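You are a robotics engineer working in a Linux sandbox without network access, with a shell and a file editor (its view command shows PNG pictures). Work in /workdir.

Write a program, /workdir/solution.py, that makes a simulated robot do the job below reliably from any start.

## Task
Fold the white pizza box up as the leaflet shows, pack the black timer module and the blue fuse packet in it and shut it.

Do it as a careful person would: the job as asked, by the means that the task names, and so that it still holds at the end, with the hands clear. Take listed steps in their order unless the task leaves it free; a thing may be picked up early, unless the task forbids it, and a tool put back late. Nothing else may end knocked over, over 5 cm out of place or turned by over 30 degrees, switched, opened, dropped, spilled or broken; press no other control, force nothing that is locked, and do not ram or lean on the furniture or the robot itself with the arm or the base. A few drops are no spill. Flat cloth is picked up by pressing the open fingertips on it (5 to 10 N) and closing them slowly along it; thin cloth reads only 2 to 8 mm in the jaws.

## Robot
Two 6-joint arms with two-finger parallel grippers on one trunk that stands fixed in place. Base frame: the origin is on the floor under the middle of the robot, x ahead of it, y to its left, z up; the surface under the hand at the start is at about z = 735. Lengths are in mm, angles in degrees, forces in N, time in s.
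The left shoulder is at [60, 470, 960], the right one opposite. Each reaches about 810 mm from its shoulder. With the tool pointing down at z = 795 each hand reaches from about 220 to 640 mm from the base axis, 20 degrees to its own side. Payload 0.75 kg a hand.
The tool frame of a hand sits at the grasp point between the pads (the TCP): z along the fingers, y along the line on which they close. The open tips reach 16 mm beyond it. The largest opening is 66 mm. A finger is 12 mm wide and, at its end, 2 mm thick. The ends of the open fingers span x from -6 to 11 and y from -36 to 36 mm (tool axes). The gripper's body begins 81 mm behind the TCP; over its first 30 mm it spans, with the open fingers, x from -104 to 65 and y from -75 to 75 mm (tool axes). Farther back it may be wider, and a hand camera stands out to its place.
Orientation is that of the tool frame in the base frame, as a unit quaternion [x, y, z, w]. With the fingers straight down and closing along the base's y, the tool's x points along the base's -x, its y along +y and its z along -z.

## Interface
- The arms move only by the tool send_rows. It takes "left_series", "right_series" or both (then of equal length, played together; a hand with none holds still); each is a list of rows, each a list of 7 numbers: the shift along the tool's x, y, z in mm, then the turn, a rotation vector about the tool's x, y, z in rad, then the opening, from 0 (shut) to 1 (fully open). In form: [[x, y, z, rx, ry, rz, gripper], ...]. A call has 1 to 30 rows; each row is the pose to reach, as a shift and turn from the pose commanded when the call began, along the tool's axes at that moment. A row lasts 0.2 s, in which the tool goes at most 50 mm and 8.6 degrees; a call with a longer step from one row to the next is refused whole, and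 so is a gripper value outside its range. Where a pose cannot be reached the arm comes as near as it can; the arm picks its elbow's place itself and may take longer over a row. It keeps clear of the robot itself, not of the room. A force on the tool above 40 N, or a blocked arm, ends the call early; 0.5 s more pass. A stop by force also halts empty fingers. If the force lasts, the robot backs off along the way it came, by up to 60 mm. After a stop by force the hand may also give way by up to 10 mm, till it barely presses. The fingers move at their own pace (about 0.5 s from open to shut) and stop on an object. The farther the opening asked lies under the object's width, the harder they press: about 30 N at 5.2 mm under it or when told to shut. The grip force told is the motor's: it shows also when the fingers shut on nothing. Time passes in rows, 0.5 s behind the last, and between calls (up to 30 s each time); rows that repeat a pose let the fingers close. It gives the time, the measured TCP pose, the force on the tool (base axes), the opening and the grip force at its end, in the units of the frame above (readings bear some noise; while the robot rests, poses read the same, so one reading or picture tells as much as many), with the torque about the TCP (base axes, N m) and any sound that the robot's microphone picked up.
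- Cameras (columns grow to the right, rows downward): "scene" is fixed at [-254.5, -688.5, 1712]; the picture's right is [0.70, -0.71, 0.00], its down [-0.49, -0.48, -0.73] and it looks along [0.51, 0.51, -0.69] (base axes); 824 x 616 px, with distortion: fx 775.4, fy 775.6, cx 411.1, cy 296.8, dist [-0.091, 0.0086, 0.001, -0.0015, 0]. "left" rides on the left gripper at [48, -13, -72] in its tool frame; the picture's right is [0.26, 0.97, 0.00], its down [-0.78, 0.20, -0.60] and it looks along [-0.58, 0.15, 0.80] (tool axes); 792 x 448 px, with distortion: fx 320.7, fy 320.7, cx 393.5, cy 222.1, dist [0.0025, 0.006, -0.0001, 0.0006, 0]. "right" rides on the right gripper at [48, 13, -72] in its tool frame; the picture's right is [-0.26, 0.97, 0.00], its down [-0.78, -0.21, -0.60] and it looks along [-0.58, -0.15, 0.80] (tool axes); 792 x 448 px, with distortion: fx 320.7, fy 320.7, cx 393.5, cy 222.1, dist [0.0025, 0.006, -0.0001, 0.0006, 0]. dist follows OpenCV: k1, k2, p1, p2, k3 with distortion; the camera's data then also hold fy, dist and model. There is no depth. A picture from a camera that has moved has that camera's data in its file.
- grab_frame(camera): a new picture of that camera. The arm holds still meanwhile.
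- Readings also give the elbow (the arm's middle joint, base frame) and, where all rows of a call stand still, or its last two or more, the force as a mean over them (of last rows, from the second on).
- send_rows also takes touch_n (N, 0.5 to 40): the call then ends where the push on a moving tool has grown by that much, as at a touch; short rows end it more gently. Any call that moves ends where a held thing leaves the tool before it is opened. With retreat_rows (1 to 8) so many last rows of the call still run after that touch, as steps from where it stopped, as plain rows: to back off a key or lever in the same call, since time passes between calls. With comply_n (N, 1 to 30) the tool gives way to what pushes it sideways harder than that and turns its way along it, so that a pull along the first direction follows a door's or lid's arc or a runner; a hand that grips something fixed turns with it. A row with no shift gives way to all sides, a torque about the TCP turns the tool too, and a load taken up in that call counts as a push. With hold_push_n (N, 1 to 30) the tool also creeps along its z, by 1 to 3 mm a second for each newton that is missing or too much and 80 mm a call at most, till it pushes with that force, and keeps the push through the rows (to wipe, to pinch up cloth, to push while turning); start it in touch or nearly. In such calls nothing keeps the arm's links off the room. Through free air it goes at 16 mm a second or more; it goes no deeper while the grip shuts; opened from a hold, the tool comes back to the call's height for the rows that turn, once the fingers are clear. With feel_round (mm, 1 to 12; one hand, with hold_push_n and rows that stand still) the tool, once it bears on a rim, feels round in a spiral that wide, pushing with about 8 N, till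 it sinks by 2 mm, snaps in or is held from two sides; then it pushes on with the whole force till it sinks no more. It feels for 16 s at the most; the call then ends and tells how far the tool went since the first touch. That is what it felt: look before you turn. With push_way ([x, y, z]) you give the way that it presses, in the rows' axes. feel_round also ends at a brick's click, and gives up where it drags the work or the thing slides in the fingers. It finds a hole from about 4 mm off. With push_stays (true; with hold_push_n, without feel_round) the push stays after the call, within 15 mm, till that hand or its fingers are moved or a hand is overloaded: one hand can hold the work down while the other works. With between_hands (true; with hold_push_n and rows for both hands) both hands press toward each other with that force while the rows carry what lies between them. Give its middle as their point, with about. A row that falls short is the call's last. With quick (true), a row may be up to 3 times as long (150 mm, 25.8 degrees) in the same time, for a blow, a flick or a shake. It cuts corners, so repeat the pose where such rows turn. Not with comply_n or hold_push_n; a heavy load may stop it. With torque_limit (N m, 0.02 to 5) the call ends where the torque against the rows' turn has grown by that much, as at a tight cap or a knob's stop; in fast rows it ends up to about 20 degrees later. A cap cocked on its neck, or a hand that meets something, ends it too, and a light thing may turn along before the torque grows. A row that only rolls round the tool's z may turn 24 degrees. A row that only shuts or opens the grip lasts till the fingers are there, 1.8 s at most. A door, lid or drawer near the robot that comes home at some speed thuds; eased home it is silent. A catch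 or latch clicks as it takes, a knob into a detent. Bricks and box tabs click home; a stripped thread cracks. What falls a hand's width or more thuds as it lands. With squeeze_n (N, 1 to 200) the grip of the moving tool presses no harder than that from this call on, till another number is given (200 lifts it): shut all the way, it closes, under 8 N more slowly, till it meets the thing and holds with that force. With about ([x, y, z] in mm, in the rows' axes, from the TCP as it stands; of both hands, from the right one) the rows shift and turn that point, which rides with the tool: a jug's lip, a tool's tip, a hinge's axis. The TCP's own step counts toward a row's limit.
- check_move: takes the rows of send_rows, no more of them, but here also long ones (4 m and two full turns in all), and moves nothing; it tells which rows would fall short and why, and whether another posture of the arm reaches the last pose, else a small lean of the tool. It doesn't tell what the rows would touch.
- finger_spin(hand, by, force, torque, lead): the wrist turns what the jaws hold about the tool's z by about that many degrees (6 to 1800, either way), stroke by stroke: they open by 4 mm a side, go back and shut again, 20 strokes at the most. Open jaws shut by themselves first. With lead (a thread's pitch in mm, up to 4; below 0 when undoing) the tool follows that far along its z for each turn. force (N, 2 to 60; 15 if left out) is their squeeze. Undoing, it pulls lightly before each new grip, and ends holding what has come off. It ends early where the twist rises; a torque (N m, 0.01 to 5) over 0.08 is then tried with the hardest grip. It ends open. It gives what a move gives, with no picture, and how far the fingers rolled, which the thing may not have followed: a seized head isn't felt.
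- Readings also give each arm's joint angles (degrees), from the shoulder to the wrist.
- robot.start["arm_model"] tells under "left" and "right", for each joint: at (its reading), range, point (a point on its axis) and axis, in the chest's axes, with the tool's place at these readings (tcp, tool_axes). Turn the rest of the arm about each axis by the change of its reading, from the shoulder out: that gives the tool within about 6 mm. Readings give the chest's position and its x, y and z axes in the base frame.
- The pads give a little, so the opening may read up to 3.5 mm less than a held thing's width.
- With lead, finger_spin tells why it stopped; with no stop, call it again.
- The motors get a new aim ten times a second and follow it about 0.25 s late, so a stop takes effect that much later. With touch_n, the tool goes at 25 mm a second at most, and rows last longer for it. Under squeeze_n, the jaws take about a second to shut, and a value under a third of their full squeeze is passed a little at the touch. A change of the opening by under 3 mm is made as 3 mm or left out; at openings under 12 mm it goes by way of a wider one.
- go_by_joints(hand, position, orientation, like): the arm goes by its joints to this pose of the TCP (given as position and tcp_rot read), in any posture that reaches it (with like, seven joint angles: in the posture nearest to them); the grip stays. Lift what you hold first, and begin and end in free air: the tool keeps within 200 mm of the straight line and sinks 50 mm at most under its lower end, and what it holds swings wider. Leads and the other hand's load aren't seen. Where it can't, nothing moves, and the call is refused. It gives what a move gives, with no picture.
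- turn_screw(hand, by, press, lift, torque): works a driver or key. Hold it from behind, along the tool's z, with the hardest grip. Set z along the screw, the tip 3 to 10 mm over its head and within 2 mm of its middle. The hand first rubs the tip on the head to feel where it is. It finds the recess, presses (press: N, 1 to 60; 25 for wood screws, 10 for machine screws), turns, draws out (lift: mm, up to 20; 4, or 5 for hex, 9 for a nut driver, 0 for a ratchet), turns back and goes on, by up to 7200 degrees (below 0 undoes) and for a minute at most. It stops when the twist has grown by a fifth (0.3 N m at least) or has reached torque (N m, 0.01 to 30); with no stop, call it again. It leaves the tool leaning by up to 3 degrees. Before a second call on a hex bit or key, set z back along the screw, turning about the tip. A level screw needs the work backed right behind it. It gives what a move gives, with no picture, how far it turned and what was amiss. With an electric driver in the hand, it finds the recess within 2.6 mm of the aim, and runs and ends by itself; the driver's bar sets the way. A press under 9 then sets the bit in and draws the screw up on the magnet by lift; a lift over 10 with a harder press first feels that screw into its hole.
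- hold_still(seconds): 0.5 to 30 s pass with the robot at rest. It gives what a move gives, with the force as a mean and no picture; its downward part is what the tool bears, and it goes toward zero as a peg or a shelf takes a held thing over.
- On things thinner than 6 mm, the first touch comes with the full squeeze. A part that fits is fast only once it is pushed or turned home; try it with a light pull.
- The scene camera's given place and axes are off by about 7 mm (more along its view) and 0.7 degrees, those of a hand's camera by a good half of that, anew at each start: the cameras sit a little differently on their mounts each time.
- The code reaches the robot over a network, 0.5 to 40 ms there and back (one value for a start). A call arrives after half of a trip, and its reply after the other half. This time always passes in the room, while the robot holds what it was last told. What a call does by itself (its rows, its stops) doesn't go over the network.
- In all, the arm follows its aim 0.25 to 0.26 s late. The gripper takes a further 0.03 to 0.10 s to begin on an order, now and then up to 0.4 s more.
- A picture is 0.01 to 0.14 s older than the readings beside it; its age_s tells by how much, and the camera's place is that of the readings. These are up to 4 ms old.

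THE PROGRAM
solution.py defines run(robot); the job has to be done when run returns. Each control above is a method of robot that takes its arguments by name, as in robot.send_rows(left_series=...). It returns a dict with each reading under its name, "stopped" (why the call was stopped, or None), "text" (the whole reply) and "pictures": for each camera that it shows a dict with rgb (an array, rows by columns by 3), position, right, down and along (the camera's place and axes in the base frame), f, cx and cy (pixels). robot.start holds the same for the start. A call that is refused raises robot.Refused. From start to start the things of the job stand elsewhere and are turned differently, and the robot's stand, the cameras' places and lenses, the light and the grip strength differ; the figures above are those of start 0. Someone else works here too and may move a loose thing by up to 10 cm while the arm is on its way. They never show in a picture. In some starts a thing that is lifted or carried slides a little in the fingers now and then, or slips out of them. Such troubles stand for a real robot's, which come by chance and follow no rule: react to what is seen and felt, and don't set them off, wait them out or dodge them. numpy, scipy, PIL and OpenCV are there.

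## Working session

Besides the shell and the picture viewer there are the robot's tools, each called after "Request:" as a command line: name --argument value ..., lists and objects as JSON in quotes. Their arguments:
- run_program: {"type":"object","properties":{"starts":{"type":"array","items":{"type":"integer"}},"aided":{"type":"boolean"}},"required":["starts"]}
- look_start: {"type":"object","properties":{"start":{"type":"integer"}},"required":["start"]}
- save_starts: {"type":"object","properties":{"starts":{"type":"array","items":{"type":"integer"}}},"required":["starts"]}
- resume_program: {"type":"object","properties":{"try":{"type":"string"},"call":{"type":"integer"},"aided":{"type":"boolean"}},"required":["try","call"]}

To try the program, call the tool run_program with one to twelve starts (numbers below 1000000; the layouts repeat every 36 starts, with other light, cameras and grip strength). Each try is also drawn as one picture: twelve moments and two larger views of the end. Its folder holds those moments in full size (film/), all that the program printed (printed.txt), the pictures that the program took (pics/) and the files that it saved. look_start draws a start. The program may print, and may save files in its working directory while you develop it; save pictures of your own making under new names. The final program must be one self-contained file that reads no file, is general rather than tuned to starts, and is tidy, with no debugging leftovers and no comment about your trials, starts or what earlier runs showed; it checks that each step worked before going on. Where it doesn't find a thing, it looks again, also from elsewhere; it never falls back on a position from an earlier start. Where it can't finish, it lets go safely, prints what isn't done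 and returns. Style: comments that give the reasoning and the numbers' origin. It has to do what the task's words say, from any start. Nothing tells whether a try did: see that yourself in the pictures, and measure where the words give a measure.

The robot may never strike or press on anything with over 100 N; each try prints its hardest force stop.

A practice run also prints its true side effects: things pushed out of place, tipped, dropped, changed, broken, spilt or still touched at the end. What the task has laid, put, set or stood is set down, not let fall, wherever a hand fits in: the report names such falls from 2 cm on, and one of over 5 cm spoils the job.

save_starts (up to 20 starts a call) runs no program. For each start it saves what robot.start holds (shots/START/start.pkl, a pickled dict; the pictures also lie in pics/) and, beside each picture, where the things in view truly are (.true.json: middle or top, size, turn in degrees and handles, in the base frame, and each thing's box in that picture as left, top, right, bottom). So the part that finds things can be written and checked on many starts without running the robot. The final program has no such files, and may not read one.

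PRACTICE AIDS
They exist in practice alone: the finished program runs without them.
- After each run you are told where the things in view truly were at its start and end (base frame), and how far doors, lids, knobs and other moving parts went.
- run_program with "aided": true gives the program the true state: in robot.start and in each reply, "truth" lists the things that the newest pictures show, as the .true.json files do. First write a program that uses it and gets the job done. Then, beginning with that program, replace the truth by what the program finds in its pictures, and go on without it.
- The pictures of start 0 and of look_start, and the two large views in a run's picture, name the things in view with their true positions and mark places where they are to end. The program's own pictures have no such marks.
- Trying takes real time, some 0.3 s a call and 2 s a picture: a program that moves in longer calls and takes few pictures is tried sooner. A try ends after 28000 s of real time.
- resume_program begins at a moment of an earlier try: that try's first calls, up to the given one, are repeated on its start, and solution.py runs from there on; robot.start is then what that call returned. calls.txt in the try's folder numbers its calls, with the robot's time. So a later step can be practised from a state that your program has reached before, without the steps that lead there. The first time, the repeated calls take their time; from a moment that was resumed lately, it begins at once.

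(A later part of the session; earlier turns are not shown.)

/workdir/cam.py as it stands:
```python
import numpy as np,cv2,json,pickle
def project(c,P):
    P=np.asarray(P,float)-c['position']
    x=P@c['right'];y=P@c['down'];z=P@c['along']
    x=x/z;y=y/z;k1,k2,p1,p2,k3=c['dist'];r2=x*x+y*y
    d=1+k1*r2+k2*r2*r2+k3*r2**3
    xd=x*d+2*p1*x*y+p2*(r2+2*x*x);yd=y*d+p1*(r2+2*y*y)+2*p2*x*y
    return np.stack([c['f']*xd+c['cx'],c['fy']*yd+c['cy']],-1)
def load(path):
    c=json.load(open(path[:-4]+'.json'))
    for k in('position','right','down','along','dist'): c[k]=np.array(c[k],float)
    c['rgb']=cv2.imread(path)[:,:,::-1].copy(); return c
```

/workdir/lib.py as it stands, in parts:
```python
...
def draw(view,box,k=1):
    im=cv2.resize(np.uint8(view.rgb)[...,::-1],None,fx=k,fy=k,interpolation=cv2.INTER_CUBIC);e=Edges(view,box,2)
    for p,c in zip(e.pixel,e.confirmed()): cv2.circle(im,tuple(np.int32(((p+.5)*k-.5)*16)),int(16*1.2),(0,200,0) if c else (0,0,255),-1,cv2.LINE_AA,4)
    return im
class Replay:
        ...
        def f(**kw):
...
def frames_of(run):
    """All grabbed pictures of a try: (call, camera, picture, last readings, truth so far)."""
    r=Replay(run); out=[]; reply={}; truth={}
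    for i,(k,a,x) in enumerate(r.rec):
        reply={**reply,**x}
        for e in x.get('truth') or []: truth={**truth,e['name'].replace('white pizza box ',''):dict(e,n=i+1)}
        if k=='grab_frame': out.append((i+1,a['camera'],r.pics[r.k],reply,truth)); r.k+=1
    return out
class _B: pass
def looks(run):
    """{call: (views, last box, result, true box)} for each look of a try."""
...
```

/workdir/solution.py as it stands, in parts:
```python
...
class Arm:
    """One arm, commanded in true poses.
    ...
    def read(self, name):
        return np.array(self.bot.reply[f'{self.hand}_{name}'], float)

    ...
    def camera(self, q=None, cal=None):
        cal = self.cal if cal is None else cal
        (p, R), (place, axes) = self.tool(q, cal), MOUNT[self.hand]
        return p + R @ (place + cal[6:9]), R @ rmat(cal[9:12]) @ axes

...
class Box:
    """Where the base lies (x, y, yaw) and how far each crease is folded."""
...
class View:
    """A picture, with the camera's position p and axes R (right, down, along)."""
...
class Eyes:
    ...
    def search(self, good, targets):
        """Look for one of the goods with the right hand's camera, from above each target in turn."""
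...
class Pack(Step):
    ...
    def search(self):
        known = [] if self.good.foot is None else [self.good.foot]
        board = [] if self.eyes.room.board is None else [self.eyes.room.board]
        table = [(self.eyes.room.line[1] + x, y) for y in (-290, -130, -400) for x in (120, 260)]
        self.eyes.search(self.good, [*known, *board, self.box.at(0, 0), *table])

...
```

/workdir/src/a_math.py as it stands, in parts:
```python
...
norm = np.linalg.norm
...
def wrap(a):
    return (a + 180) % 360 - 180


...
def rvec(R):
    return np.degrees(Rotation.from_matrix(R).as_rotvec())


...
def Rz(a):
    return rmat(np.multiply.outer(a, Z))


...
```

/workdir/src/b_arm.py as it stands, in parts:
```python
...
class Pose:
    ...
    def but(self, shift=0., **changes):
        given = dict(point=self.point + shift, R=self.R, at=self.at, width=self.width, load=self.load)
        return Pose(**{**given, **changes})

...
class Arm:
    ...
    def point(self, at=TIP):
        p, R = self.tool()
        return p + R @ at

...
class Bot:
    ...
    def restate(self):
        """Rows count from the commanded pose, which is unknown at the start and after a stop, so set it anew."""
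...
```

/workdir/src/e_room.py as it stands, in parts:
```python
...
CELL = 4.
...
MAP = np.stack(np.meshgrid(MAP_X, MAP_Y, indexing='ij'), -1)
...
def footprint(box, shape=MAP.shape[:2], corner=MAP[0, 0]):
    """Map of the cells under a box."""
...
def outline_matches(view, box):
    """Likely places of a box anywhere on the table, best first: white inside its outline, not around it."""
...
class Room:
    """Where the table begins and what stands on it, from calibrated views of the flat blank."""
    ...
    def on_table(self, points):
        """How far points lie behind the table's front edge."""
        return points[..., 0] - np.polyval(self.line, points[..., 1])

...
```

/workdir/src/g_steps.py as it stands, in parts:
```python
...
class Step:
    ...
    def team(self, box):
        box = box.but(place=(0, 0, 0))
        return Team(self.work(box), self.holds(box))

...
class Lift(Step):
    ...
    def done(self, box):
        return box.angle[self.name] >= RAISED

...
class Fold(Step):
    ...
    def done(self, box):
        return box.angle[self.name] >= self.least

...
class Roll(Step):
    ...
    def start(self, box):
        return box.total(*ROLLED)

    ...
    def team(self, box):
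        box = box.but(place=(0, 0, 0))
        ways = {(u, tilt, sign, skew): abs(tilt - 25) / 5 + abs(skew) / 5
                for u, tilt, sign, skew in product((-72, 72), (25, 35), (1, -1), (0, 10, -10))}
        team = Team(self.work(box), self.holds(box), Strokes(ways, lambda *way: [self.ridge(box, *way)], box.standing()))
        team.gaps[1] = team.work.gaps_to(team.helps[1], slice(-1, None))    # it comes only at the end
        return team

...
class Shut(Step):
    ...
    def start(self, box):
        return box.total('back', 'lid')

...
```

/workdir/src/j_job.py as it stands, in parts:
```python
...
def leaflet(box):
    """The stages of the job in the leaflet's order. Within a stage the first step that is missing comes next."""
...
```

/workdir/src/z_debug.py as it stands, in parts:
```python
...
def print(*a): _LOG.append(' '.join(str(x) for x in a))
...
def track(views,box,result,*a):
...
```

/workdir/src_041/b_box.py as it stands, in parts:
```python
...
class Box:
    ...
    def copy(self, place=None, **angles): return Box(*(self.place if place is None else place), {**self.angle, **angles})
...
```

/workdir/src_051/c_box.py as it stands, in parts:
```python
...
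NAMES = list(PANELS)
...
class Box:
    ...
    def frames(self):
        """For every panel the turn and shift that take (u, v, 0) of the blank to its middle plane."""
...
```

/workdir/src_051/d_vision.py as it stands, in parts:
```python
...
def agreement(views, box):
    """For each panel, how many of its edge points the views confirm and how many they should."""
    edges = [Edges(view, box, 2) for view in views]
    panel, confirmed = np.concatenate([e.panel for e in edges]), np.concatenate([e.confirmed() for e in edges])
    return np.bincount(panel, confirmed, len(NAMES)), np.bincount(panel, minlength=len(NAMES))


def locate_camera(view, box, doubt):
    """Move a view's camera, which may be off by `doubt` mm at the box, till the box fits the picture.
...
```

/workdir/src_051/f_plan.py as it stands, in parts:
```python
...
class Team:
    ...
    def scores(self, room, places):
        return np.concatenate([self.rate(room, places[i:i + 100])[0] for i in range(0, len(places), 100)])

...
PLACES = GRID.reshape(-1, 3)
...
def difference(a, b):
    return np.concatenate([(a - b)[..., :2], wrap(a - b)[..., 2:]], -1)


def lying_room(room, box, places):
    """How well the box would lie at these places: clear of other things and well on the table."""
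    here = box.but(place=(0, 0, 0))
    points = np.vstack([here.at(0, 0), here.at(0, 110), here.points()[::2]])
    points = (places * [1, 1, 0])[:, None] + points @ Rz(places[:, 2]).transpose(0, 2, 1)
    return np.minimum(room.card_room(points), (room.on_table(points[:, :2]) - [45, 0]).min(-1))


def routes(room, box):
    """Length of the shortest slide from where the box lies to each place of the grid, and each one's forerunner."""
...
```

```bash
cd /workdir && ./py - <<'E'
import pickle,glob
for d in sorted(glob.glob('/workdir/runs/05[01]_*')+glob.glob('/workdir/runs/04[89]_*')):
    try: rec=pickle.load(open(d+'/rec.pkl','rb'))
    except OSError: continue
    print(d[-11:],[(i+1,kw['hand'],r['stopped'][:40]) for i,(k,kw,r) in enumerate(rec) if k=='go_by_joints' and r.get('stopped')], sum(k=='go_by_joints' for k,_,_ in rec))
E
grep -h "glance" runs/051_start{1,5,6,9,10,28}/log.txt | awk '{split($4,a,"/"); if (a[1]<0.62*a[2]) print}' | cut -c1-150
```

```text
/048_start0 [] 4
048_start17 [] 2
048_start23 [] 4
048_start30 [] 4
048_start33 [] 4
/048_start4 [] 4
049_start23 [(31, 'left', 'stopped (right hand): the held thing lef')] 6
/050_start4 [] 4
/051_start1 [] 2
051_start10 [(237, 'left', 'stopped (left hand): the held thing left')] 12
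051_start28 [] 12
/051_start3 [(229, 'left', 'stopped (right hand): the held thing lef')] 4
/051_start5 [] 2
/051_start6 [] 4
/051_start7 [(229, 'left', 'stopped (right hand): the held thing lef')] 4
/051_start8 [] 2
/051_start9 [] 2
    glance 217 left 6/23 [0. 0. 0.] off [ 0.  -1.3 -0.5] fr-3
    glance 276 right 9/66 [0. 0. 0.] off [-1.1 -0.5  0.1] 
    glance 309 left 35/57 [-0.2  0.6  0.1] off [ 0.1 -0.9 -0. ] li+3 wi-+3 wi++3
    glance 325 left 38/62 [-0.8 -0.3 -0.1] off [-0.4 -1.2 -0.2] wi++3
    glance 342 right 43/92 [0. 0. 0.] off [-0. -0. -0.] ba-3 li+4 wi++3
    glance 352 right 0/35 [0. 0. 0.] off [-0.9 -1.1 -0.1] 
    glance 359 right 6/29 [0. 0. 0.] off [-1.2 -1.4 -0. ] ba-3 li+3
    glance 373 right 32/63 [0. 0. 0.] off [-0.1 -1.   0. ] 
    glance 436 right 10/23 [0. 0. 0.] off [-0.6 -0.5  0. ] 
    glance 222 left 6/17 [0. 0. 0.] off [ 0.7  0.8 -0.3] 
    glance 297 left 37/83 [0. 0. 0.] off [ 0.4 -0.4 -0. ] 
    glance 314 right 35/79 [0. 0. 0.] off [ 0.2 -0.2 -0. ] wi++3
    glance 324 right 9/46 [0. 0. 0.] off [-1.3 -0.7  0. ] 
    glance 331 right 15/36 [0. 0. 0.] off [-0.4 -0.8 -0. ] wi-+3
    glance 343 left 3/30 [0. 0. 0.] off [-1.3 -1.1  0.2] wi-+3
    glance 345 right 15/67 [0. 0. 0.] off [-1.3 -1.1  0.2] wi-+3
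    glance 168 left 41/68 [-0.3 -0.6 -0.2] off [-0.6 -0.2 -0.2] 
    glance 353 left 8/60 [0. 0. 0.] off [-1.3 -0.8  0.1] in+6 li+3 wi-+3
    glance 370 right 33/84 [0. 0. 0.] off [-0.6  0.6 -0.1] in+6 wi-+4
    glance 381 right 9/38 [0. 0. 0.] off [-0.4 -1.2 -0.1] to-6 in+6
    glance 417 right 18/81 [0. 0. 0.] off [-1.2 -0.1  0.3] to-6 in+6 fl+3
    glance 429 right 30/86 [0. 0. 0.] off [-1.4 -0.3 -0. ] to-6 in+6 fl+3
    glance 495 right 8/27 [0. 0. 0.] off [-1. -1. -0.] to-6 in+6
    glance 544 right 2/32 [0. 0. 0.] off [-1.6  0.8  0.5] to-6 in+6
    glance 261 left 34/91 [0. 0. 0.] off [-0.5 -0.7 -0.1] 
    glance 308 left 18/48 [0. 0. 0.] off [-0.4  0.1 -0.1] 
    glance 314 left 3/66 [0. 0. 0.] off [-0.8 -0.4 -0.1] 
    glance 326 left 37/71 [0. 0. 0.] off [-0.4  0.9  0.2] 
    glance 351 right 34/79 [0. 0. 0.] off [-0.5  0.3  0.3] 
    glance 232 left 4/23 [0. 0. 0.] off [-1.5 -0.8 -0.4] 
    glance 283 right 19/71 [0. 0. 0.] off [ 0.  -0.5  0.1] to+4 in-3
    glance 319 left 48/79 [ 1.1 -0.4 -0.3] off [ 0.1 -1.3 -0.1] in-3 wi++3
    glance 355 right 6/80 [0. 0. 0.] off [-0.3  0.5 -0. ] wi-+3 wi++3
    glance 363 right 3/34 [0. 0. 0.] off [-0.  -0.3 -0.1] to+4 in-4
    glance 369 right 3/41 [0. 0. 0.] off [-0.1 -1.3 -0.3] to+4 in-4 wi-+3
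    glance 386 right 25/76 [0. 0. 0.] off [ 0.  -0.4  0.1] in-4
    glance 300 left 16/41 [0. 0. 0.] off [ 0.   1.7 -0.1] 
    glance 323 left 46/93 [0. 0. 0.] off [-0.3  1.1 -0. ] 
    glance 342 left 26/72 [0. 0. 0.] off [ 0.2  2.  -0. ] 
    glance 355 left 12/69 [0. 0. 0.] off [-1.1  0.6 -0. ] li+3
    glance 363 left 15/65 [0. 0. 0.] off [-0.7  0.9  0.1] wi-+3
    glance 365 right 10/84 [0. 0. 0.] off [-0.7  0.6 -0. ] wi-+3
    glance 410 left 3/66 [0. 0. 0.] off [-0.8  0.4  0. ] wi+-3
    glance 420 right 12/56 [0. 0. 0.] off [-1.  1.  0.] 
    glance 435 left 33/68 [0. 0. 0.] off [-0.6  1.3 -0.2] 
    glance 597 right 3/50 [0. 0. 0.] off [-0.4  0.4 -0.2] ba-3 li+4 fl+53
    glance 599 left 7/17 [0. 0. 0.] off [-0.4  0.4 -0.2] ba-3 li+4 fl+53
    glance 661 right 0/25 [0. 0. 0.] off [-0.4  0.3 -0.1] ba-5 li+8 fl-10 wi+-3
```

```bash
cd /workdir && cat tmp/t7.py; cat lib.py | head -60
```

```text
from lib import *
L=looks(sys.argv[1]);rows=[]
for n in sys.argv[2:]:
    views,box,result,true=L[int(n)];b=track(views,box,result);print(box.angle,result,{k:round(a) for k,a in true.angle.items()},b and {k:round(a) for k,a in b.angle.items()})
    true=refine(views,true,{},(2,1.5));print(merit(views,true),b and merit(views,b))
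    rows.append(np.hstack([draw(v,true) for v in views]))
cv2.imwrite('tmp/o.png',np.vstack(rows))
import glob
exec(''.join(open(f).read() for f in sorted(glob.glob('/workdir/src/[a-y]_*.py'))))
import pickle,json,time,sys
np.set_printoptions(precision=1,suppress=True,linewidth=200)
from cam import load
def draw(view,box,k=1):
    im=cv2.resize(np.uint8(view.rgb)[...,::-1],None,fx=k,fy=k,interpolation=cv2.INTER_CUBIC);e=Edges(view,box,2)
    for p,c in zip(e.pixel,e.confirmed()): cv2.circle(im,tuple(np.int32(((p+.5)*k-.5)*16)),int(16*1.2),(0,200,0) if c else (0,0,255),-1,cv2.LINE_AA,4)
    return im
class Replay:
    """Plays back a recorded try, whatever the arguments."""
    class Refused(Exception): pass
    def __init__(s,run):
        s.dir=sorted(glob.glob(f'/workdir/runs/{run}*'))[0]; s.rec=pickle.load(open(s.dir+'/rec.pkl','rb')); s.i=0
        s.pics=[p for p in sorted(glob.glob(s.dir+'/pics/*.png'),key=lambda p:int(p.split('/')[-1].split('_')[0])) if not p.split('/')[-1].startswith('000')]; s.k=0
        s.start=dict(s.rec[0][2])
    def __getattr__(s,name):
        def f(**kw):
            while s.rec[s.i][0]!=name and (name=='grab_frame' or s.rec[s.i][0]!='grab_frame'): s.i+=1
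            k,a,r=s.rec[s.i]
            if k!=name: return dict(s.last)
            if name=='send_rows':
                while s.i+1<len(s.rec) and s.rec[s.i+1][0]=='send_rows': s.i+=1
                k,a,r=s.rec[s.i]
            s.i+=1; r=dict(r)
            if name=='grab_frame': r['pictures']={a['camera']:load(s.pics[s.k])}; s.k+=1
            else: s.last=r
            return r
        return f
def frames_of(run):
    """All grabbed pictures of a try: (call, camera, picture, last readings, truth so far)."""
    r=Replay(run); out=[]; reply={}; truth={}
    for i,(k,a,x) in enumerate(r.rec):
        reply={**reply,**x}
        for e in x.get('truth') or []: truth={**truth,e['name'].replace('white pizza box ',''):dict(e,n=i+1)}
        if k=='grab_frame': out.append((i+1,a['camera'],r.pics[r.k],reply,truth)); r.k+=1
    return out
class _B: pass
def looks(run):
    """{call: (views, last box, result, true box)} for each look of a try."""
    d=sorted(glob.glob(f'/workdir/runs/{run}*'))[0];st=pickle.load(open(d+'/state.pkl','rb'));F=frames_of(run);out={}
    n0=min(st['marks']) if not F or F[0][0]<min(st['marks']) and 'RESUME=(' in open(d+'/solution.py').read() else 0
    n0=int(re.search(r'RESUME=\((\d+)',open(d+'/solution.py').read())[1]) if n0 else 0
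    def view(n):
        (_,c,p,reply,_),=[f for f in F if f[0]+n0==n];bot=_B();bot.reply=reply;arm=Arm(bot,c);arm.cal=st['cal'][c=='right'];return View(load(p),*arm.camera())
    for n,(place,angle,result,stage) in st['marks'].items():
        try: out[n]=([view(n+1),view(n+2)],Box(place,angle),result,Box(*st['truth'][n]) if n in st.get('truth',{}) else None)
        except ValueError: pass
    return out
```

```bash
cd /workdir && cat >> lib.py <<'E'
def pic(run,n):
    """View and state of call n of a try."""
    d=sorted(glob.glob(f'/workdir/runs/{run}*'),key=len)[0];st=pickle.load(open(d+'/state.pkl','rb'));F=frames_of(d.split('/')[-1]+'/')if 0 else frames_of(d.split('/')[-1])
    src=open(d+'/solution.py').read();n0=int(re.search(r'RESUME=\((\d+)',src)[1]) if 'RESUME=(' in src else 0
    (_,c,p,reply,truth),=[f for f in F if f[0]+n0==n];bot=_B();bot.reply=reply;arm=Arm(bot,c);arm.cal=st['cal'][c=='right'];return View(load(p),*arm.camera()),st,arm,truth
E
cat > tmp/t31.py <<'E'
from lib import *
ims=[]
for a in sys.argv[1:]:
    run,n=a.split(':');v,st,arm,_=pic(run,int(n));place,angle,_=st['glances'][int(n)];b=Box(place,angle);ims.append(draw(v,b));print(a,arm.q,v.picture.get('age_s'),v.p)
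while len(ims)%2: ims.append(ims[0]*0)
cv2.imwrite('tmp/o.png',np.vstack([np.hstack(ims[i:i+2]) for i in range(0,len(ims),2)]))
E
./py tmp/t31.py 051_start28:355 051_start9:355 051_start10:352 051_start6:353
```

```text
051_start28:355 [ 36.4  35.  101.2  40.2  35.    2.5] 0.129 [352.  141.4 848.7]Traceback (most recent call last):
  File "/workdir/tmp/t31.py", line 4, in <module>
    run,n=a.split(':');v,st,arm,_=pic(run,int(n));place,angle,_=st['glances'][int(n)];b=Box(place,angle);ims.append(draw(v,b));print(a,arm.q,v.picture.get('age_s'),v.p)
                                  ~~~^^^^^^^^^^^^
  File "/workdir/lib.py", line 54, in pic
    (_,c,p,reply,truth),=[f for f in F if f[0]+n0==n];bot=_B();bot.reply=reply;arm=Arm(bot,c);arm.cal=st['cal'][c=='right'];return View(load(p),*arm.camera()),st,arm,truth
    ^^^^^^^^^^^^^^^^^^^^
ValueError: not enough values to unpack (expected 1, got 0)
```

```bash
cd /workdir && sed -i "s#s.dir=sorted(glob.glob(f'/workdir/runs/{run}\*'))\[0\]#s.dir=sorted(glob.glob(f'/workdir/runs/{run}*'),key=len)[0]#" lib.py && ./py tmp/t31.py 051_start28:355 051_start10:355 051_start1:352 051_start6:353
```

```text
051_start28:355 [ 36.4  35.  101.2  40.2  35.    2.5] 0.129 [352.  141.4 848.7]
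051_start10:355 [ 33.1  35.9  93.   38.9  43.7 -27.1] 0.03 [ 388.2 -167.7  859. ]
051_start1:352 [ 37.8  45.2  87.4  58.1  43.1 -18.4] 0.041 [371.8 -89.  833.6]
051_start6:353 [ 62.4  34.   93.8  -2.1  44.1 104.8] 0.094 [251.9  18.8 859.2]
```

View /workdir/tmp/o.png

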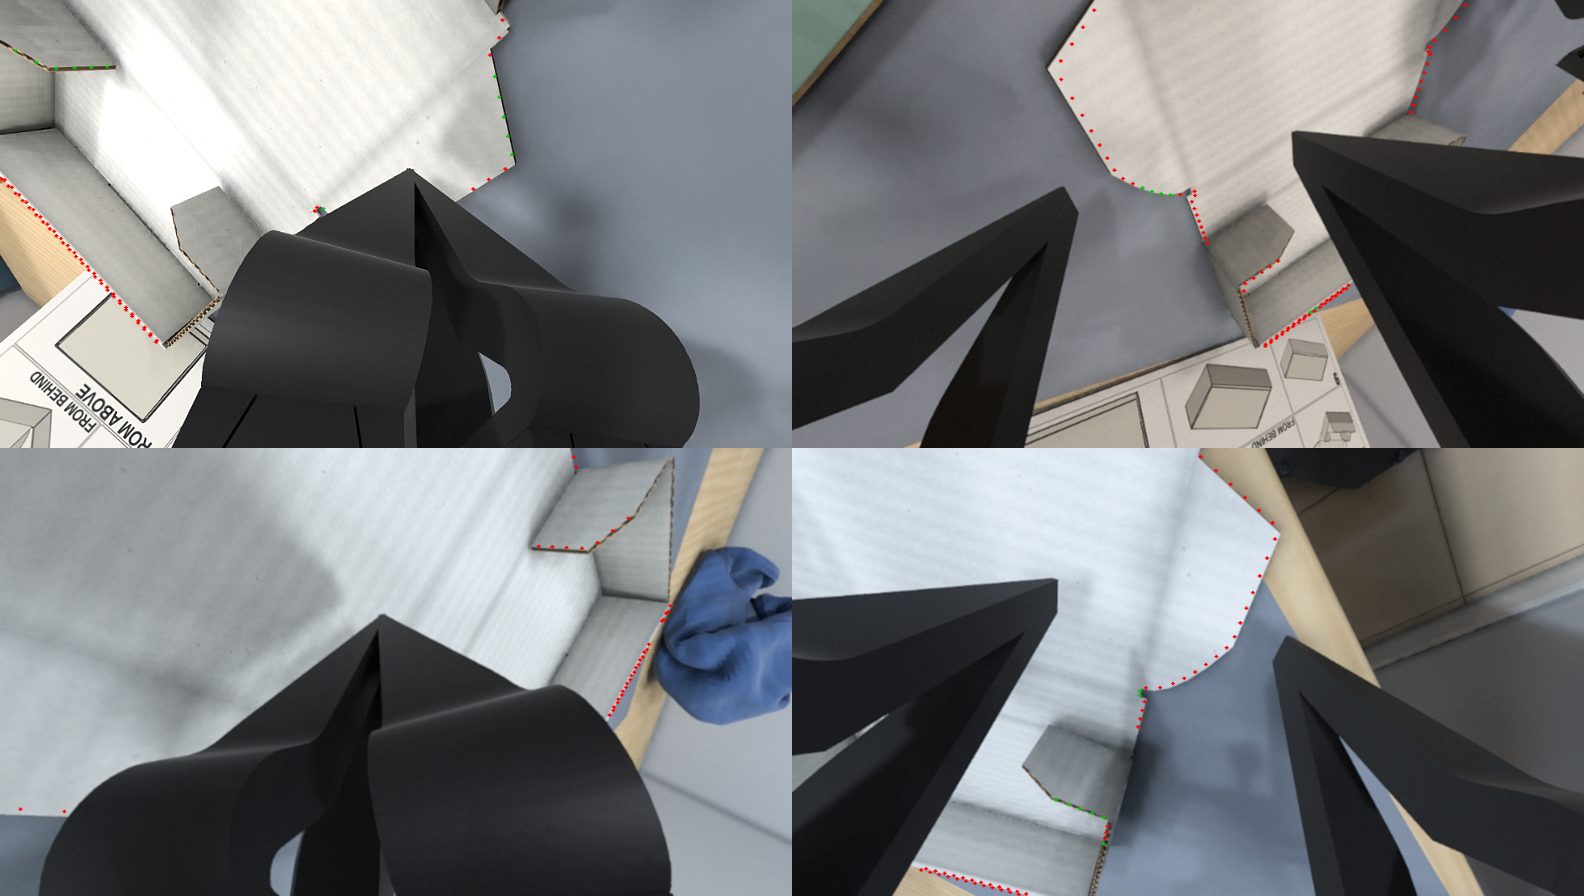

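```bash
cd /workdir && cat >> lib.py <<'E'
TN={'white pizza box':('base',0,0),'front wall':('front',0,-83.2),'wall top':('top',0,-108.2),'inner wall':('inner',0,-132.5),'back wall':('back',0,83.3),'lid':('lid',0,161.3),'lid flap':('flap',0,234.9)}
for w,s,t in(('left',-1,'-'),('right',1,'+')):
    TN.update({w+' side':('side'+t,s*113.2,0),w+' front ear':('front ear'+t,s*113,-85.3),w+' back ear':('back ear'+t,s*113,82.6),w+' lid wing':('wing'+t,s*102.7,164)})
def truth_box(T,st):
    last=max(e['n'] for e in T.values());b=T['white pizza box']
    box=Box((*b['centre'][:2],b['yaw']),{TN[n][0]:e['now'] for n,e in T.items() if n in TN and 'now' in e})
    use=[n for n,e in T.items() if n in TN and e['n']>=last-1]
    def res(x):
        R,t=box.but(place=x).frames();return np.concatenate([(t[NAMES.index(TN[n][0])]+R[NAMES.index(TN[n][0])]@[*TN[n][1:],0]-T[n]['centre'])[:2] for n in use]+[(x-box.place)*.05])
    t=box.but(place=least_squares(res,box.place,loss='soft_l1').x);a,b=[Box(p) for p in st['g']]
    return t.but(place=[*(b.origin+b.R@a.R.T@(t.origin-a.origin))[:2],wrap(t.place[2]+b.place[2]-a.place[2])])
def all_glances(run):
    d=sorted(glob.glob(f'/workdir/runs/{run}*'),key=len)[0];st=pickle.load(open(d+'/state.pkl','rb'))
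    for n,c,p,reply,T in frames_of(run):
        if n in st['glances']:
            bot=_B();bot.reply=reply;arm=Arm(bot,c);arm.cal=st['cal'][c=='right'];place,angle,loose=st['glances'][n]
            yield n,View(load(p),*arm.camera()),arm,Box(place,angle),loose,truth_box(T,st) if T else None
E
cat > tmp/t32.py <<'E'
from lib import *
for run in sys.argv[1:]:
  out=[]
  for n,v,arm,b,loose,t in all_glances(run):
    p,R=v.p.copy(),v.R.copy();w=arm.point()-Z*25
    locate_camera(v,t,10);c,e=(x.sum() for x in agreement([v],t))
    d=v.p+v.R@R.T@(w-p)-w
    if c>40 and c>.75*e: out.append((n,arm.hand[0],d,rvec(v.R@R.T),c,e,arm.q))
  for h in 'lr':
    D=np.array([o[2] for o in out if o[1]==h]);print(run,h,len(D),'mean',D.mean(0),'sd',D.std(0),'max',np.abs(D).max(0), 'rot',np.abs([o[3] for o in out if o[1]==h]).mean(0))
  for o in out:
    if norm(o[2])>2.5: print('   ',*o)
E
OMP_NUM_THREADS=1 ./py tmp/t32.py 051_start10 051_start1 > tmp/a.txt & OMP_NUM_THREADS=1 ./py tmp/t32.py 051_start28 051_start6 > tmp/b.txt; wait; cat tmp/a.txt tmp/b.txt | sed 's/  */ /g'
```

```text
051_start10 l 15 mean [-0.5 0.5 0.5] sd [0.5 0.3 0.6] max [1.4 0.9 1.8] rot [0.2 0.2 0.1]
051_start10 r 11 mean [0.2 0.5 0.6] sd [0.7 0.5 0.5] max [1.4 1.5 1.7] rot [0.2 0.2 0.1]
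051_start1 l 12 mean [-0.4 0.1 0.8] sd [0.4 0.4 0.7] max [1.1 0.8 2. ] rot [0.2 0.1 0.1]
051_start1 r 9 mean [-0.6 1.1 0.9] sd [0.3 0.6 0.8] max [1.1 2. 2.8] rot [0.2 0.2 0.1]
 129 r [-0.4 1.7 2.8] [-0.1 -1. 0. ] 46.0 48 [ 57.5 27.8 101.9 6.2 45.1 -129.2]
051_start28 l 13 mean [-0.1 -0.7 0.7] sd [0.8 0.7 0.9] max [2.3 2.1 2.1] rot [0.1 0.1 0.2]
051_start28 r 8 mean [ 0. -1. 0.2] sd [0.4 0.6 0.4] max [0.6 2.5 0.9] rot [0.1 0.1 0.1]
 106 l [2.3 1.1 2. ] [ 0. 0.4 -0.6] 45.0 45 [ 34.2 36.1 106.9 76.4 29.9 -26.8]
 497 r [-0.6 -2.5 0.1] [-0.1 -0.1 0. ] 53.0 56 [59.5 42.4 72.7 -1.2 64.9 62.9]
051_start6 l 10 mean [ 0.1 -0.2 1. ] sd [0.6 0.6 1.4] max [1.1 0.9 4.6] rot [0.2 0.2 0.2]
051_start6 r 12 mean [0.2 0.3 0.9] sd [0.6 0.8 0.5] max [1.3 2.2 1.6] rot [0.1 0.2 0.1]
 79 l [ 0.5 -0.3 4.6] [ 0.7 0.3 -0.2] 45.0 50 [ 43.3 33.7 100.1 21. 43.5 3.2]
 527 r [ 1.3 -2.2 1.2] [ 0.3 0.2 -0.1] 48.0 50 [60.6 44.3 71.6 -1.8 50. -4. ]
```

```bash
cd /workdir && cat > tmp/t33.py <<'E'
from lib import *
ims=[]
for a in sys.argv[1:]:
    run,m=a.split(':')
    for n,v,arm,b,loose,t in all_glances(run):
        if n==int(m):
            print(a,{k:round(x,1) for k,x in t.angle.items()},t.place-b.place,{k:round(x-t.angle[k],1) for k,x in b.angle.items() if abs(x-t.angle[k])>1})
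            ims.append(draw(v,t));p,R=v.p.copy(),v.R.copy();w=arm.point()-Z*25;locate_camera(v,t,12);print(v.p+v.R@R.T@(w-p)-w,rvec(v.R@R.T));ims.append(draw(v,t))
cv2.imwrite('tmp/o.png',np.vstack([np.hstack(ims[i:i+2]) for i in range(0,len(ims),2)]))
E
./py tmp/t33.py 051_start10:355 051_start28:355
```

```text
051_start10:355 {'base': 0.0, 'front': 89.4, 'top': 79.4, 'inner': 99.4, 'back': -0.0, 'lid': 0.0, 'flap': 53.0, 'side-': 88.7, 'front ear-': 89.5, 'back ear-': 87.3, 'wing-': 10.2, 'side+': 90.1, 'front ear+': 89.6, 'back ear+': 87.5, 'wing+': -0.0} [ 0.3 -0.5  0. ] {'top': np.float64(3.6), 'inner': np.float64(-3.4), 'wing-': np.float64(2.7), 'wing+': np.float64(3.0)}
[-0.2  1.2 -0.9] [ 0.8 -0.9 -0.1]
051_start28:355 {'base': 0.0, 'front': 89.4, 'top': 81.5, 'inner': 97.4, 'back': -0.1, 'lid': 0.0, 'flap': 51.3, 'side-': 89.1, 'front ear-': 89.5, 'back ear-': 88.7, 'wing-': 1.3, 'side+': 88.8, 'front ear+': 89.5, 'back ear+': 88.6, 'wing+': 1.3} [ 1.1 -0.6  0. ] {'top': np.float64(1.5), 'inner': np.float64(-1.4), 'back': np.float64(-2.0), 'lid': np.float64(2.7), 'back ear-': np.float64(1.3)}
[ 0.7 -1.2  0.7] [-0.  -0.7 -0.2]
```

View /workdir/tmp/o.png

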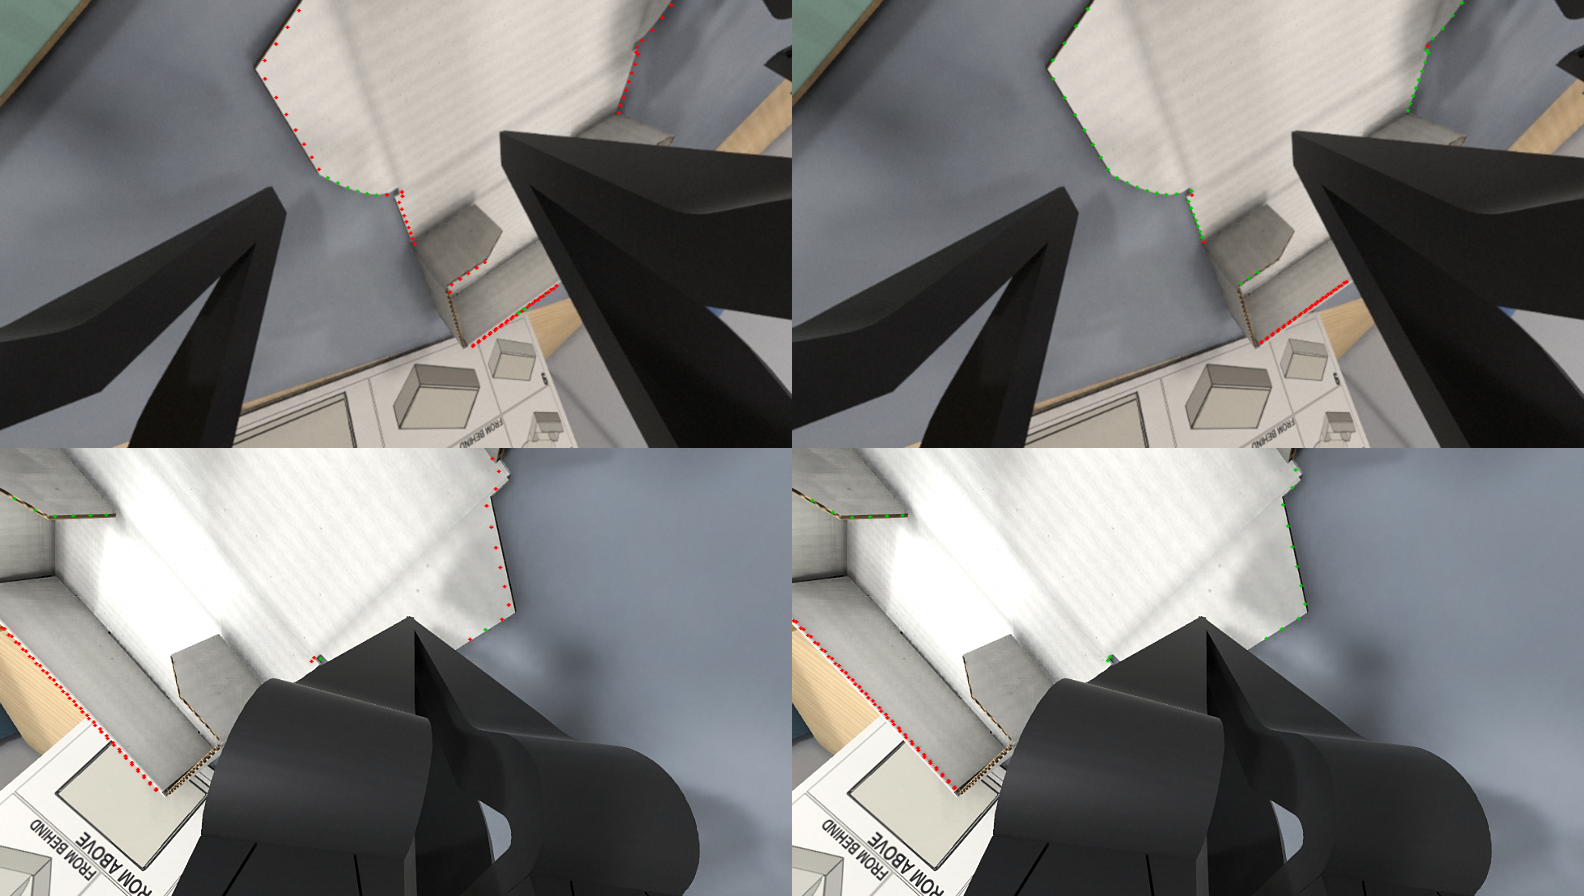

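```bash
cd /workdir && cat > tmp/t34.py <<'E'
import pickle,glob,sys,numpy as np,re
for d in sorted(sum((glob.glob(f'/workdir/runs/{r}_*') for r in sys.argv[1:]),[])):
    try: rec=pickle.load(open(d+'/rec.pkl','rb'))
    except OSError: continue
    last={};out=[]
    for i,(k,kw,r) in enumerate(rec):
        for e in r.get('truth') or []:
            if 'pizza box' in e['name'] or 'centre' not in e and 'top' not in e: continue
            p=np.array(e.get('centre',e.get('top')));n=e['name']
            if n in last and np.linalg.norm(p-last[n][0])>2.5 and (p[2]<757 and last[n][0][2]<757 and p[2]>750 or 'timer' not in n and 'fuse' not in n): out.append(f'{n[:12]} #{last[n][1]}-{i+1} {np.round(p-last[n][0])[:2]}')
            last[n]=(p,i+1)
    print(d[-11:],'; '.join(out)[:600], '' if out else list(last))
E
./py tmp/t34.py 048 051
```

```text
/048_start0 black timer  #542-543 [4. 0.] 
048_start17 black timer  #56-57 [-2. -9.]; blue fuse pa #56-57 [ 1. -9.]; small goods  #56-57 [-1. -9.]; black timer  #64-65 [-4. -4.]; blue fuse pa #64-65 [-1. -5.]; small goods  #64-70 [-2. -6.] 
048_start23  ['black timer module', 'blue fuse packet', 'small goods board', 'yellow towel', 'blue t-shirt']
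048_start30 blue fuse pa #545-546 [-1. -1.]; black timer  #611-612 [0. 2.]; blue fuse pa #611-612 [0. 2.]; black timer  #647-648 [0. 2.]; blue fuse pa #647-648 [0. 1.]; small goods  #557-663 [  0. -12.]; blue fuse pa #680-681 [11. 27.]; small goods  #664-682 [  3. -29.] 
048_start33 black timer  #461-462 [2. 2.]; blue fuse pa #490-491 [3. 3.]; blue fuse pa #491-492 [-2. -2.]; blue fuse pa #492-493 [0. 2.] 
/048_start4 black timer  #474-475 [0. 1.] 
/051_start1 black timer  #437-438 [-2. -3.]; black timer  #439-440 [3. 2.]; blue fuse pa #460-461 [-3.  0.]; blue fuse pa #464-465 [1. 3.] 
051_start10 black timer  #453-454 [0. 2.]; black timer  #454-455 [ 0. -3.]; small goods  #489-591 [ 1. -3.]; small goods  #594-626 [  1. -12.] 
051_start28 black timer  #452-453 [-23.  -7.]; blue fuse pa #452-453 [-13.  -4.]; small goods  #452-453 [-17.  -5.]; black timer  #498-499 [1. 3.] 
/051_start3 blue fuse pa #57-58 [-1. -3.]; small goods  #53-60 [-1. -3.] 
/051_start5 blue fuse pa #444-445 [1. 2.] 
/051_start6 black timer  #492-493 [-2. -3.]; black timer  #496-497 [-2.  0.]; black timer  #497-498 [2. 2.]; black timer  #498-499 [-3.  1.] 
/051_start7 black timer  #57-58 [  3. -11.]; blue fuse pa #57-58 [ 3. -6.]; small goods  #57-58 [ 3. -8.]; black timer  #65-66 [-1. -6.]; blue fuse pa #65-66 [-1. -7.]; small goods  #65-68 [-1. -7.] 
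/051_start8 black timer  #151-152 [ 18. -11.]; blue fuse pa #151-152 [ 17. -19.]; small goods  #145-154 [ 17. -16.]; black timer  #512-513 [1. 1.]; blue fuse pa #536-537 [ 3. -1.]; blue fuse pa #563-564 [-3.  9.] 
/051_start9 blue fuse pa #53-54 [-1. -6.]; small goods  #50-56 [-3. -5.]; black timer  #45-57 [-4. -5.] 
```

```bash
cd /workdir && cat > tmp/t35.py <<'E'
from lib import *
ims=[]
for a in sys.argv[1:]:
    run,m=a.split(':');m=int(m);d=sorted(glob.glob(f'/workdir/runs/{run}*'),key=len)[0];st=pickle.load(open(d+'/state.pkl','rb'));rec=pickle.load(open(d+'/rec.pkl','rb'))
    room=Room.__new__(Room);room.__dict__.update(st['room']);k=2
    im=np.zeros((*MAP.shape[:2],3),np.uint8);im[room.on_table(MAP)>0]=60;im[room.to_any==0]=(0,140,0);im[room.to_tall==0]=(140,0,140);im=cv2.resize(im,None,fx=k,fy=k,interpolation=0)
    P=lambda xy:np.int32(((np.array(xy)[...,:2]-MAP[0,0])/CELL*k+k/2)[...,::-1])
    T={}
    for _,_,r in rec[:m-3]:
        for e in r.get('truth') or []: T[e['name']]=e
    for n,e in T.items():
        if 'pizza box' not in n:
            c=e.get('centre',e.get('top'));s=e.get('size');print(n,c,s,e.get('yaw'))
            cv2.polylines(im,[P(np.array(c)+np.array([[-1,-1,0],[1,-1,0],[1,1,0],[-1,1,0]])*np.array([*s[:2],0])/2@Rz(e.get('yaw',0)).T)],True,(0,255,255))
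    a0=max(x for x in st['truth'] if x<m);a1=min(x for x in st['truth'] if x>m);b0,b1=Box(*st['truth'][a0]),Box(*st['truth'][a1])
    for t in np.linspace(0,1,5):
        b=b0.but(place=b0.place+difference(b1.place,b0.place)*t);print(round(lying_room(room,b,b.place[None])[0]),end=' ')
        for c in cv2.findContours(cv2.resize(footprint(b),None,fx=k,fy=k,interpolation=0),cv2.RETR_EXTERNAL,cv2.CHAIN_APPROX_NONE)[0]: cv2.polylines(im,[c],True,(255,int(255*(1-t)),int(255*(1-t))))
    print();ims.append(im[::-1,::-1])
cv2.imwrite('tmp/o.png',np.vstack([np.hstack(ims[i:i+2]) for i in range(0,len(ims),2)]))
E
./py tmp/t35.py 051_start8:152 051_start28:453 051_start7:58 051_start9:54
```

```text
black timer module [412.0, -228.0, 752.0] [66.0, 40.0, 17.0] 80.0
blue fuse packet [490.0, -242.0, 752.0] [50.0, 34.0, 16.0] 80.0
small goods board [456.0, -236.0, 739.0] [140.0, 200.0, 9.0] 80.0
yellow towel [659.0, -387.0, 759.0] None NoneTraceback (most recent call last):
  File "/workdir/tmp/t35.py", line 14, in <module>
    cv2.polylines(im,[P(np.array(c)+np.array([[-1,-1,0],[1,-1,0],[1,1,0],[-1,1,0]])*np.array([*s[:2],0])/2@Rz(e.get('yaw',0)).T)],True,(0,255,255))
                                                                                               ~^^^^
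TypeError: 'NoneType' object is not subscriptable
```

```bash
cd /workdir && sed -i "s/s=e.get('size');print(n,c,s,e.get('yaw'))/s=e.get('size') or [20,20]/; s/Rz(e.get('yaw',0))/Rz(e.get('yaw') or 0)/" tmp/t35.py && ./py tmp/t35.py 051_start8:152 051_start28:453 051_start7:58 051_start9:54
```

```text
47 27 14 16 28 
16 20 8 22 43 
56 56 40 20 8 
80 66 43 24 4 
```

View /workdir/tmp/o.png

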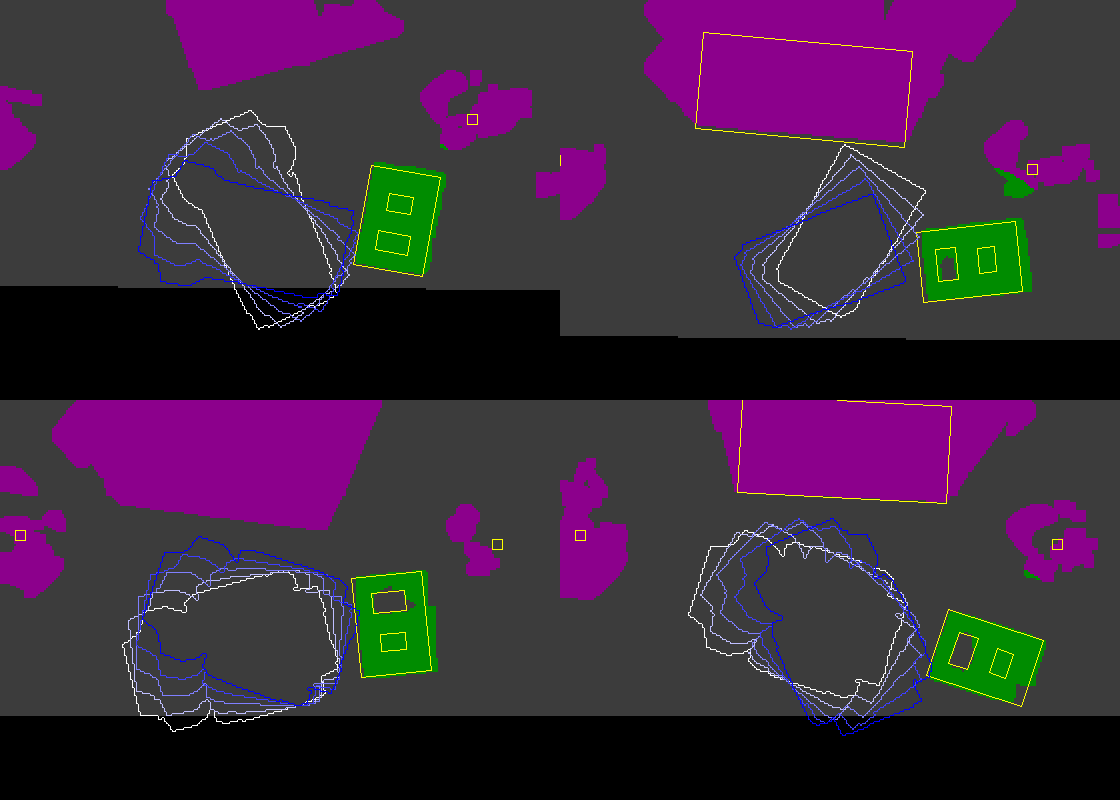

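```bash
cd /workdir
cat > tmp/t36.py <<'E'
from lib import *
import tracemalloc,resource
st=pickle.load(open('runs/051_start3/state.pkl','rb'));room=Room.__new__(Room);room.__dict__.update(st['room'])
print('base',resource.getrusage(0).ru_maxrss//1000)
def peak(name,f):
    tracemalloc.start();t=time.process_time();r=f();print(name,tracemalloc.get_traced_memory()[1]//10**6,'MB',round(time.process_time()-t,1),'s');tracemalloc.stop();return r
b=Box(st['place']);L=leaflet(b);peak('routes',lambda:routes(room,b))
for s in sum(L,[]):
    if not s.done(b):
        T=peak(str(s)+' team',lambda:s.team(b));peak('   scores',lambda:T.scores(room,PLACES[3000:3300]));b=b.but(s.result);s.packed=True
views,box,result,true=looks('051_start3')[247];peak('track',lambda:track(views,box,result));peak('view',lambda:View(views[0].picture));peak('room',lambda:outline_matches(views[0],Box()))
print('end',resource.getrusage(0).ru_maxrss//1000)
E
OMP_NUM_THREADS=1 ./py tmp/t36.py | paste - - | cut -c1-120
```

```text
base 111	routes 331 MB 0.5 s
lift side- team 108 MB 0.2 s	   scores 65 MB 0.4 s
lift side+ team 108 MB 0.2 s	   scores 67 MB 0.4 s
fold side- team 116 MB 0.4 s	   scores 147 MB 0.8 s
fold side+ team 162 MB 0.5 s	   scores 147 MB 0.8 s
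ear front ear+ team 176 MB 0.9 s	   scores 83 MB 0.5 s
ear front ear- team 177 MB 0.7 s	   scores 83 MB 0.6 s
ear back ear- team 178 MB 0.8 s	   scores 96 MB 0.6 s
ear back ear+ team 178 MB 0.8 s	   scores 97 MB 0.6 s
tip front team 17 MB 0.1 s	   scores 24 MB 0.2 s
roll front team 808 MB 1.8 s	   scores 141 MB 0.9 s
tip flap team 30 MB 0.1 s	   scores 13 MB 0.1 s
fold flap team 267 MB 0.4 s	   scores 84 MB 0.5 s
lift wing- team 117 MB 0.2 s	   scores 39 MB 0.3 s
lift wing+ team 117 MB 0.3 s	   scores 42 MB 0.3 s
fold wing+ team 289 MB 0.6 s	   scores 81 MB 0.5 s
fold wing- team 305 MB 0.4 s	   scores 82 MB 0.5 s
raise back team 1053 MB 1.5 s	   scores 148 MB 0.8 s
pack timer module team 4 MB 0.0 s	   scores 3 MB 0.0 s
pack fuse packet team 4 MB 0.0 s	   scores 3 MB 0.0 s
shut lid team 1 MB 0.1 s	   scores 7 MB 0.1 s
track 5 MB 4.4 s	view 9 MB 0.0 s
room 7 MB 0.5 s	end 1152
```

```bash
cd /workdir && for s in 1 28 5; do grep -n -A4 "STEP lift wing" runs/051_start$s/log.txt | grep -v "^--" | sed 's/fr=.*be+=[0-9]*//; s/  */ /g' | cut -c1-130 | head -14; done
```

```text
80:STEP lift wing- 18 ['left', (True, 1, 0), [((-105.9, 173), 270, 15, 90)]]
81- glance 307 right 32/34 [ 1.2 -0.3 0. ] off [ 0.1 -1.7 -0.1] 
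82- glance 309 left 35/57 [-0.2 0.6 0.1] off [ 0.1 -0.9 -0. ] li+3 wi-+3 wi++3
83- look 319 |[479.6 80.5 129.6] off [-1.1 -1.2 -0.1] ba-3 li+3 343/375 0.6s 
84:STEP lift wing- 15 ['left', (True, 1, 0), [((-105.9, 173), 300, 15, 0)]]
85- glance 323 right 30/30 [ 1.6 0.4 -0. ] off [ 0.5 -0.9 -0.1] 
86- glance 325 left 38/62 [-0.8 -0.3 -0.1] off [-0.4 -1.2 -0.2] wi++3
87- look 336 |[483.8 81.6 129.2] off [-0.9 -0.5 0. ] ba-3 li+3 335/377 0.6s 
88:STEP lift wing+ 11 ['right', (False, -1, 0), [((105.9, 173), 120, 15, -90)]]
89- glance 340 left 46/50 [ 0.6 0.6 -0. ] off [-0.4 0. -0. ] ba-3 li+4
90- glance 342 right 43/92 [0. 0. 0.] off [-0. -0. -0.] ba-3 li+4 wi++3
91- look 348 wi+=14 |[484.6 80.5 129.7] off [-0.9 -1.1 -0.1] 311/384 0.6s 
92-STEP fold wing+ 4 ['left', (1, 0), [((-45, 135), 330, 40, 90)]]
98:STEP lift wing+ 19 ['right', (True, 1, 0), [((105.9, 173), 210, 27, -90)]]
99- glance 355 left 12/69 [0. 0. 0.] off [-1.1 0.6 -0. ] li+3
100-Trying again: the box is no longer where it was
101- look 358 |[501.3 -60.6 60.5] off [-0.8 0.8 0.1] wi-+3 303/318 0.6s 
102:STEP lift wing+ 19 ['right', (True, -1, 0), [((105.9, 185), 210, 27, -90)]]
103- glance 363 left 15/65 [0. 0. 0.] off [-0.7 0.9 0.1] wi-+3
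104- glance 365 right 10/84 [0. 0. 0.] off [-0.7 0.6 -0. ] wi-+3
105- look 377 |[502.3 -61.1 60.5] off [-0.3 1.5 -0. ] 306/322 0.5s 
106:STEP lift wing+ 16 ['right', (True, 1, 0), [((105.9, 173), 270, 15, -90)]]
107- glance 382 left 35/35 [-0.2 -0.3 0.1] off [-0.4 1.2 -0. ] 
108- glance 384 right 40/46 [-0.3 -1.3 -0.3] off [-0.7 -0.2 -0.3] 
109- look 395 wi+=12 |[503.8 -63.7 60.3] off [-0.6 1.3 -0. ] 309/323 0.5s 
110:STEP lift wing- 17 ['left', (False, 1, -15), [((-105.9, 173), 30, 15, 0)]]
111- glance 399 right 27/27 [-1.1 -1.4 -0.4] off [-1.7 -0. -0.4] 
81:STEP lift wing- 18 ['left', (True, 1, 0), [((-105.9, 173), 270, 15, 90)]]
82- glance 295 right 35/38 [ 0.7 0.3 -0.1] off [ 0.4 -0.4 -0. ] 
83- glance 297 left 37/83 [0. 0. 0.] off [ 0.4 -0.4 -0. ] 
84- look 308 |[483.9 77.5 129.2] off [-0.2 -0.9 -0. ] 322/349 0.6s 
85:STEP lift wing+ 15 ['right', (False, -1, -15), [((105.9, 185), 120, 27, -90)]]
86- glance 312 left 29/31 [ 0.4 0.7 -0. ] off [ 0.2 -0.2 -0. ] 
87- glance 314 right 35/79 [0. 0. 0.] off [ 0.2 -0.2 -0. ] wi++3
88- look 320 wi+=15 |[485.9 77.4 129.8] off [-1.2 -0.6 0. ] 342/384 0.5s 
89-STEP fold wing+ 4 ['left', (1, 0), [((-45, 135), 330, 40, 90)]]
```

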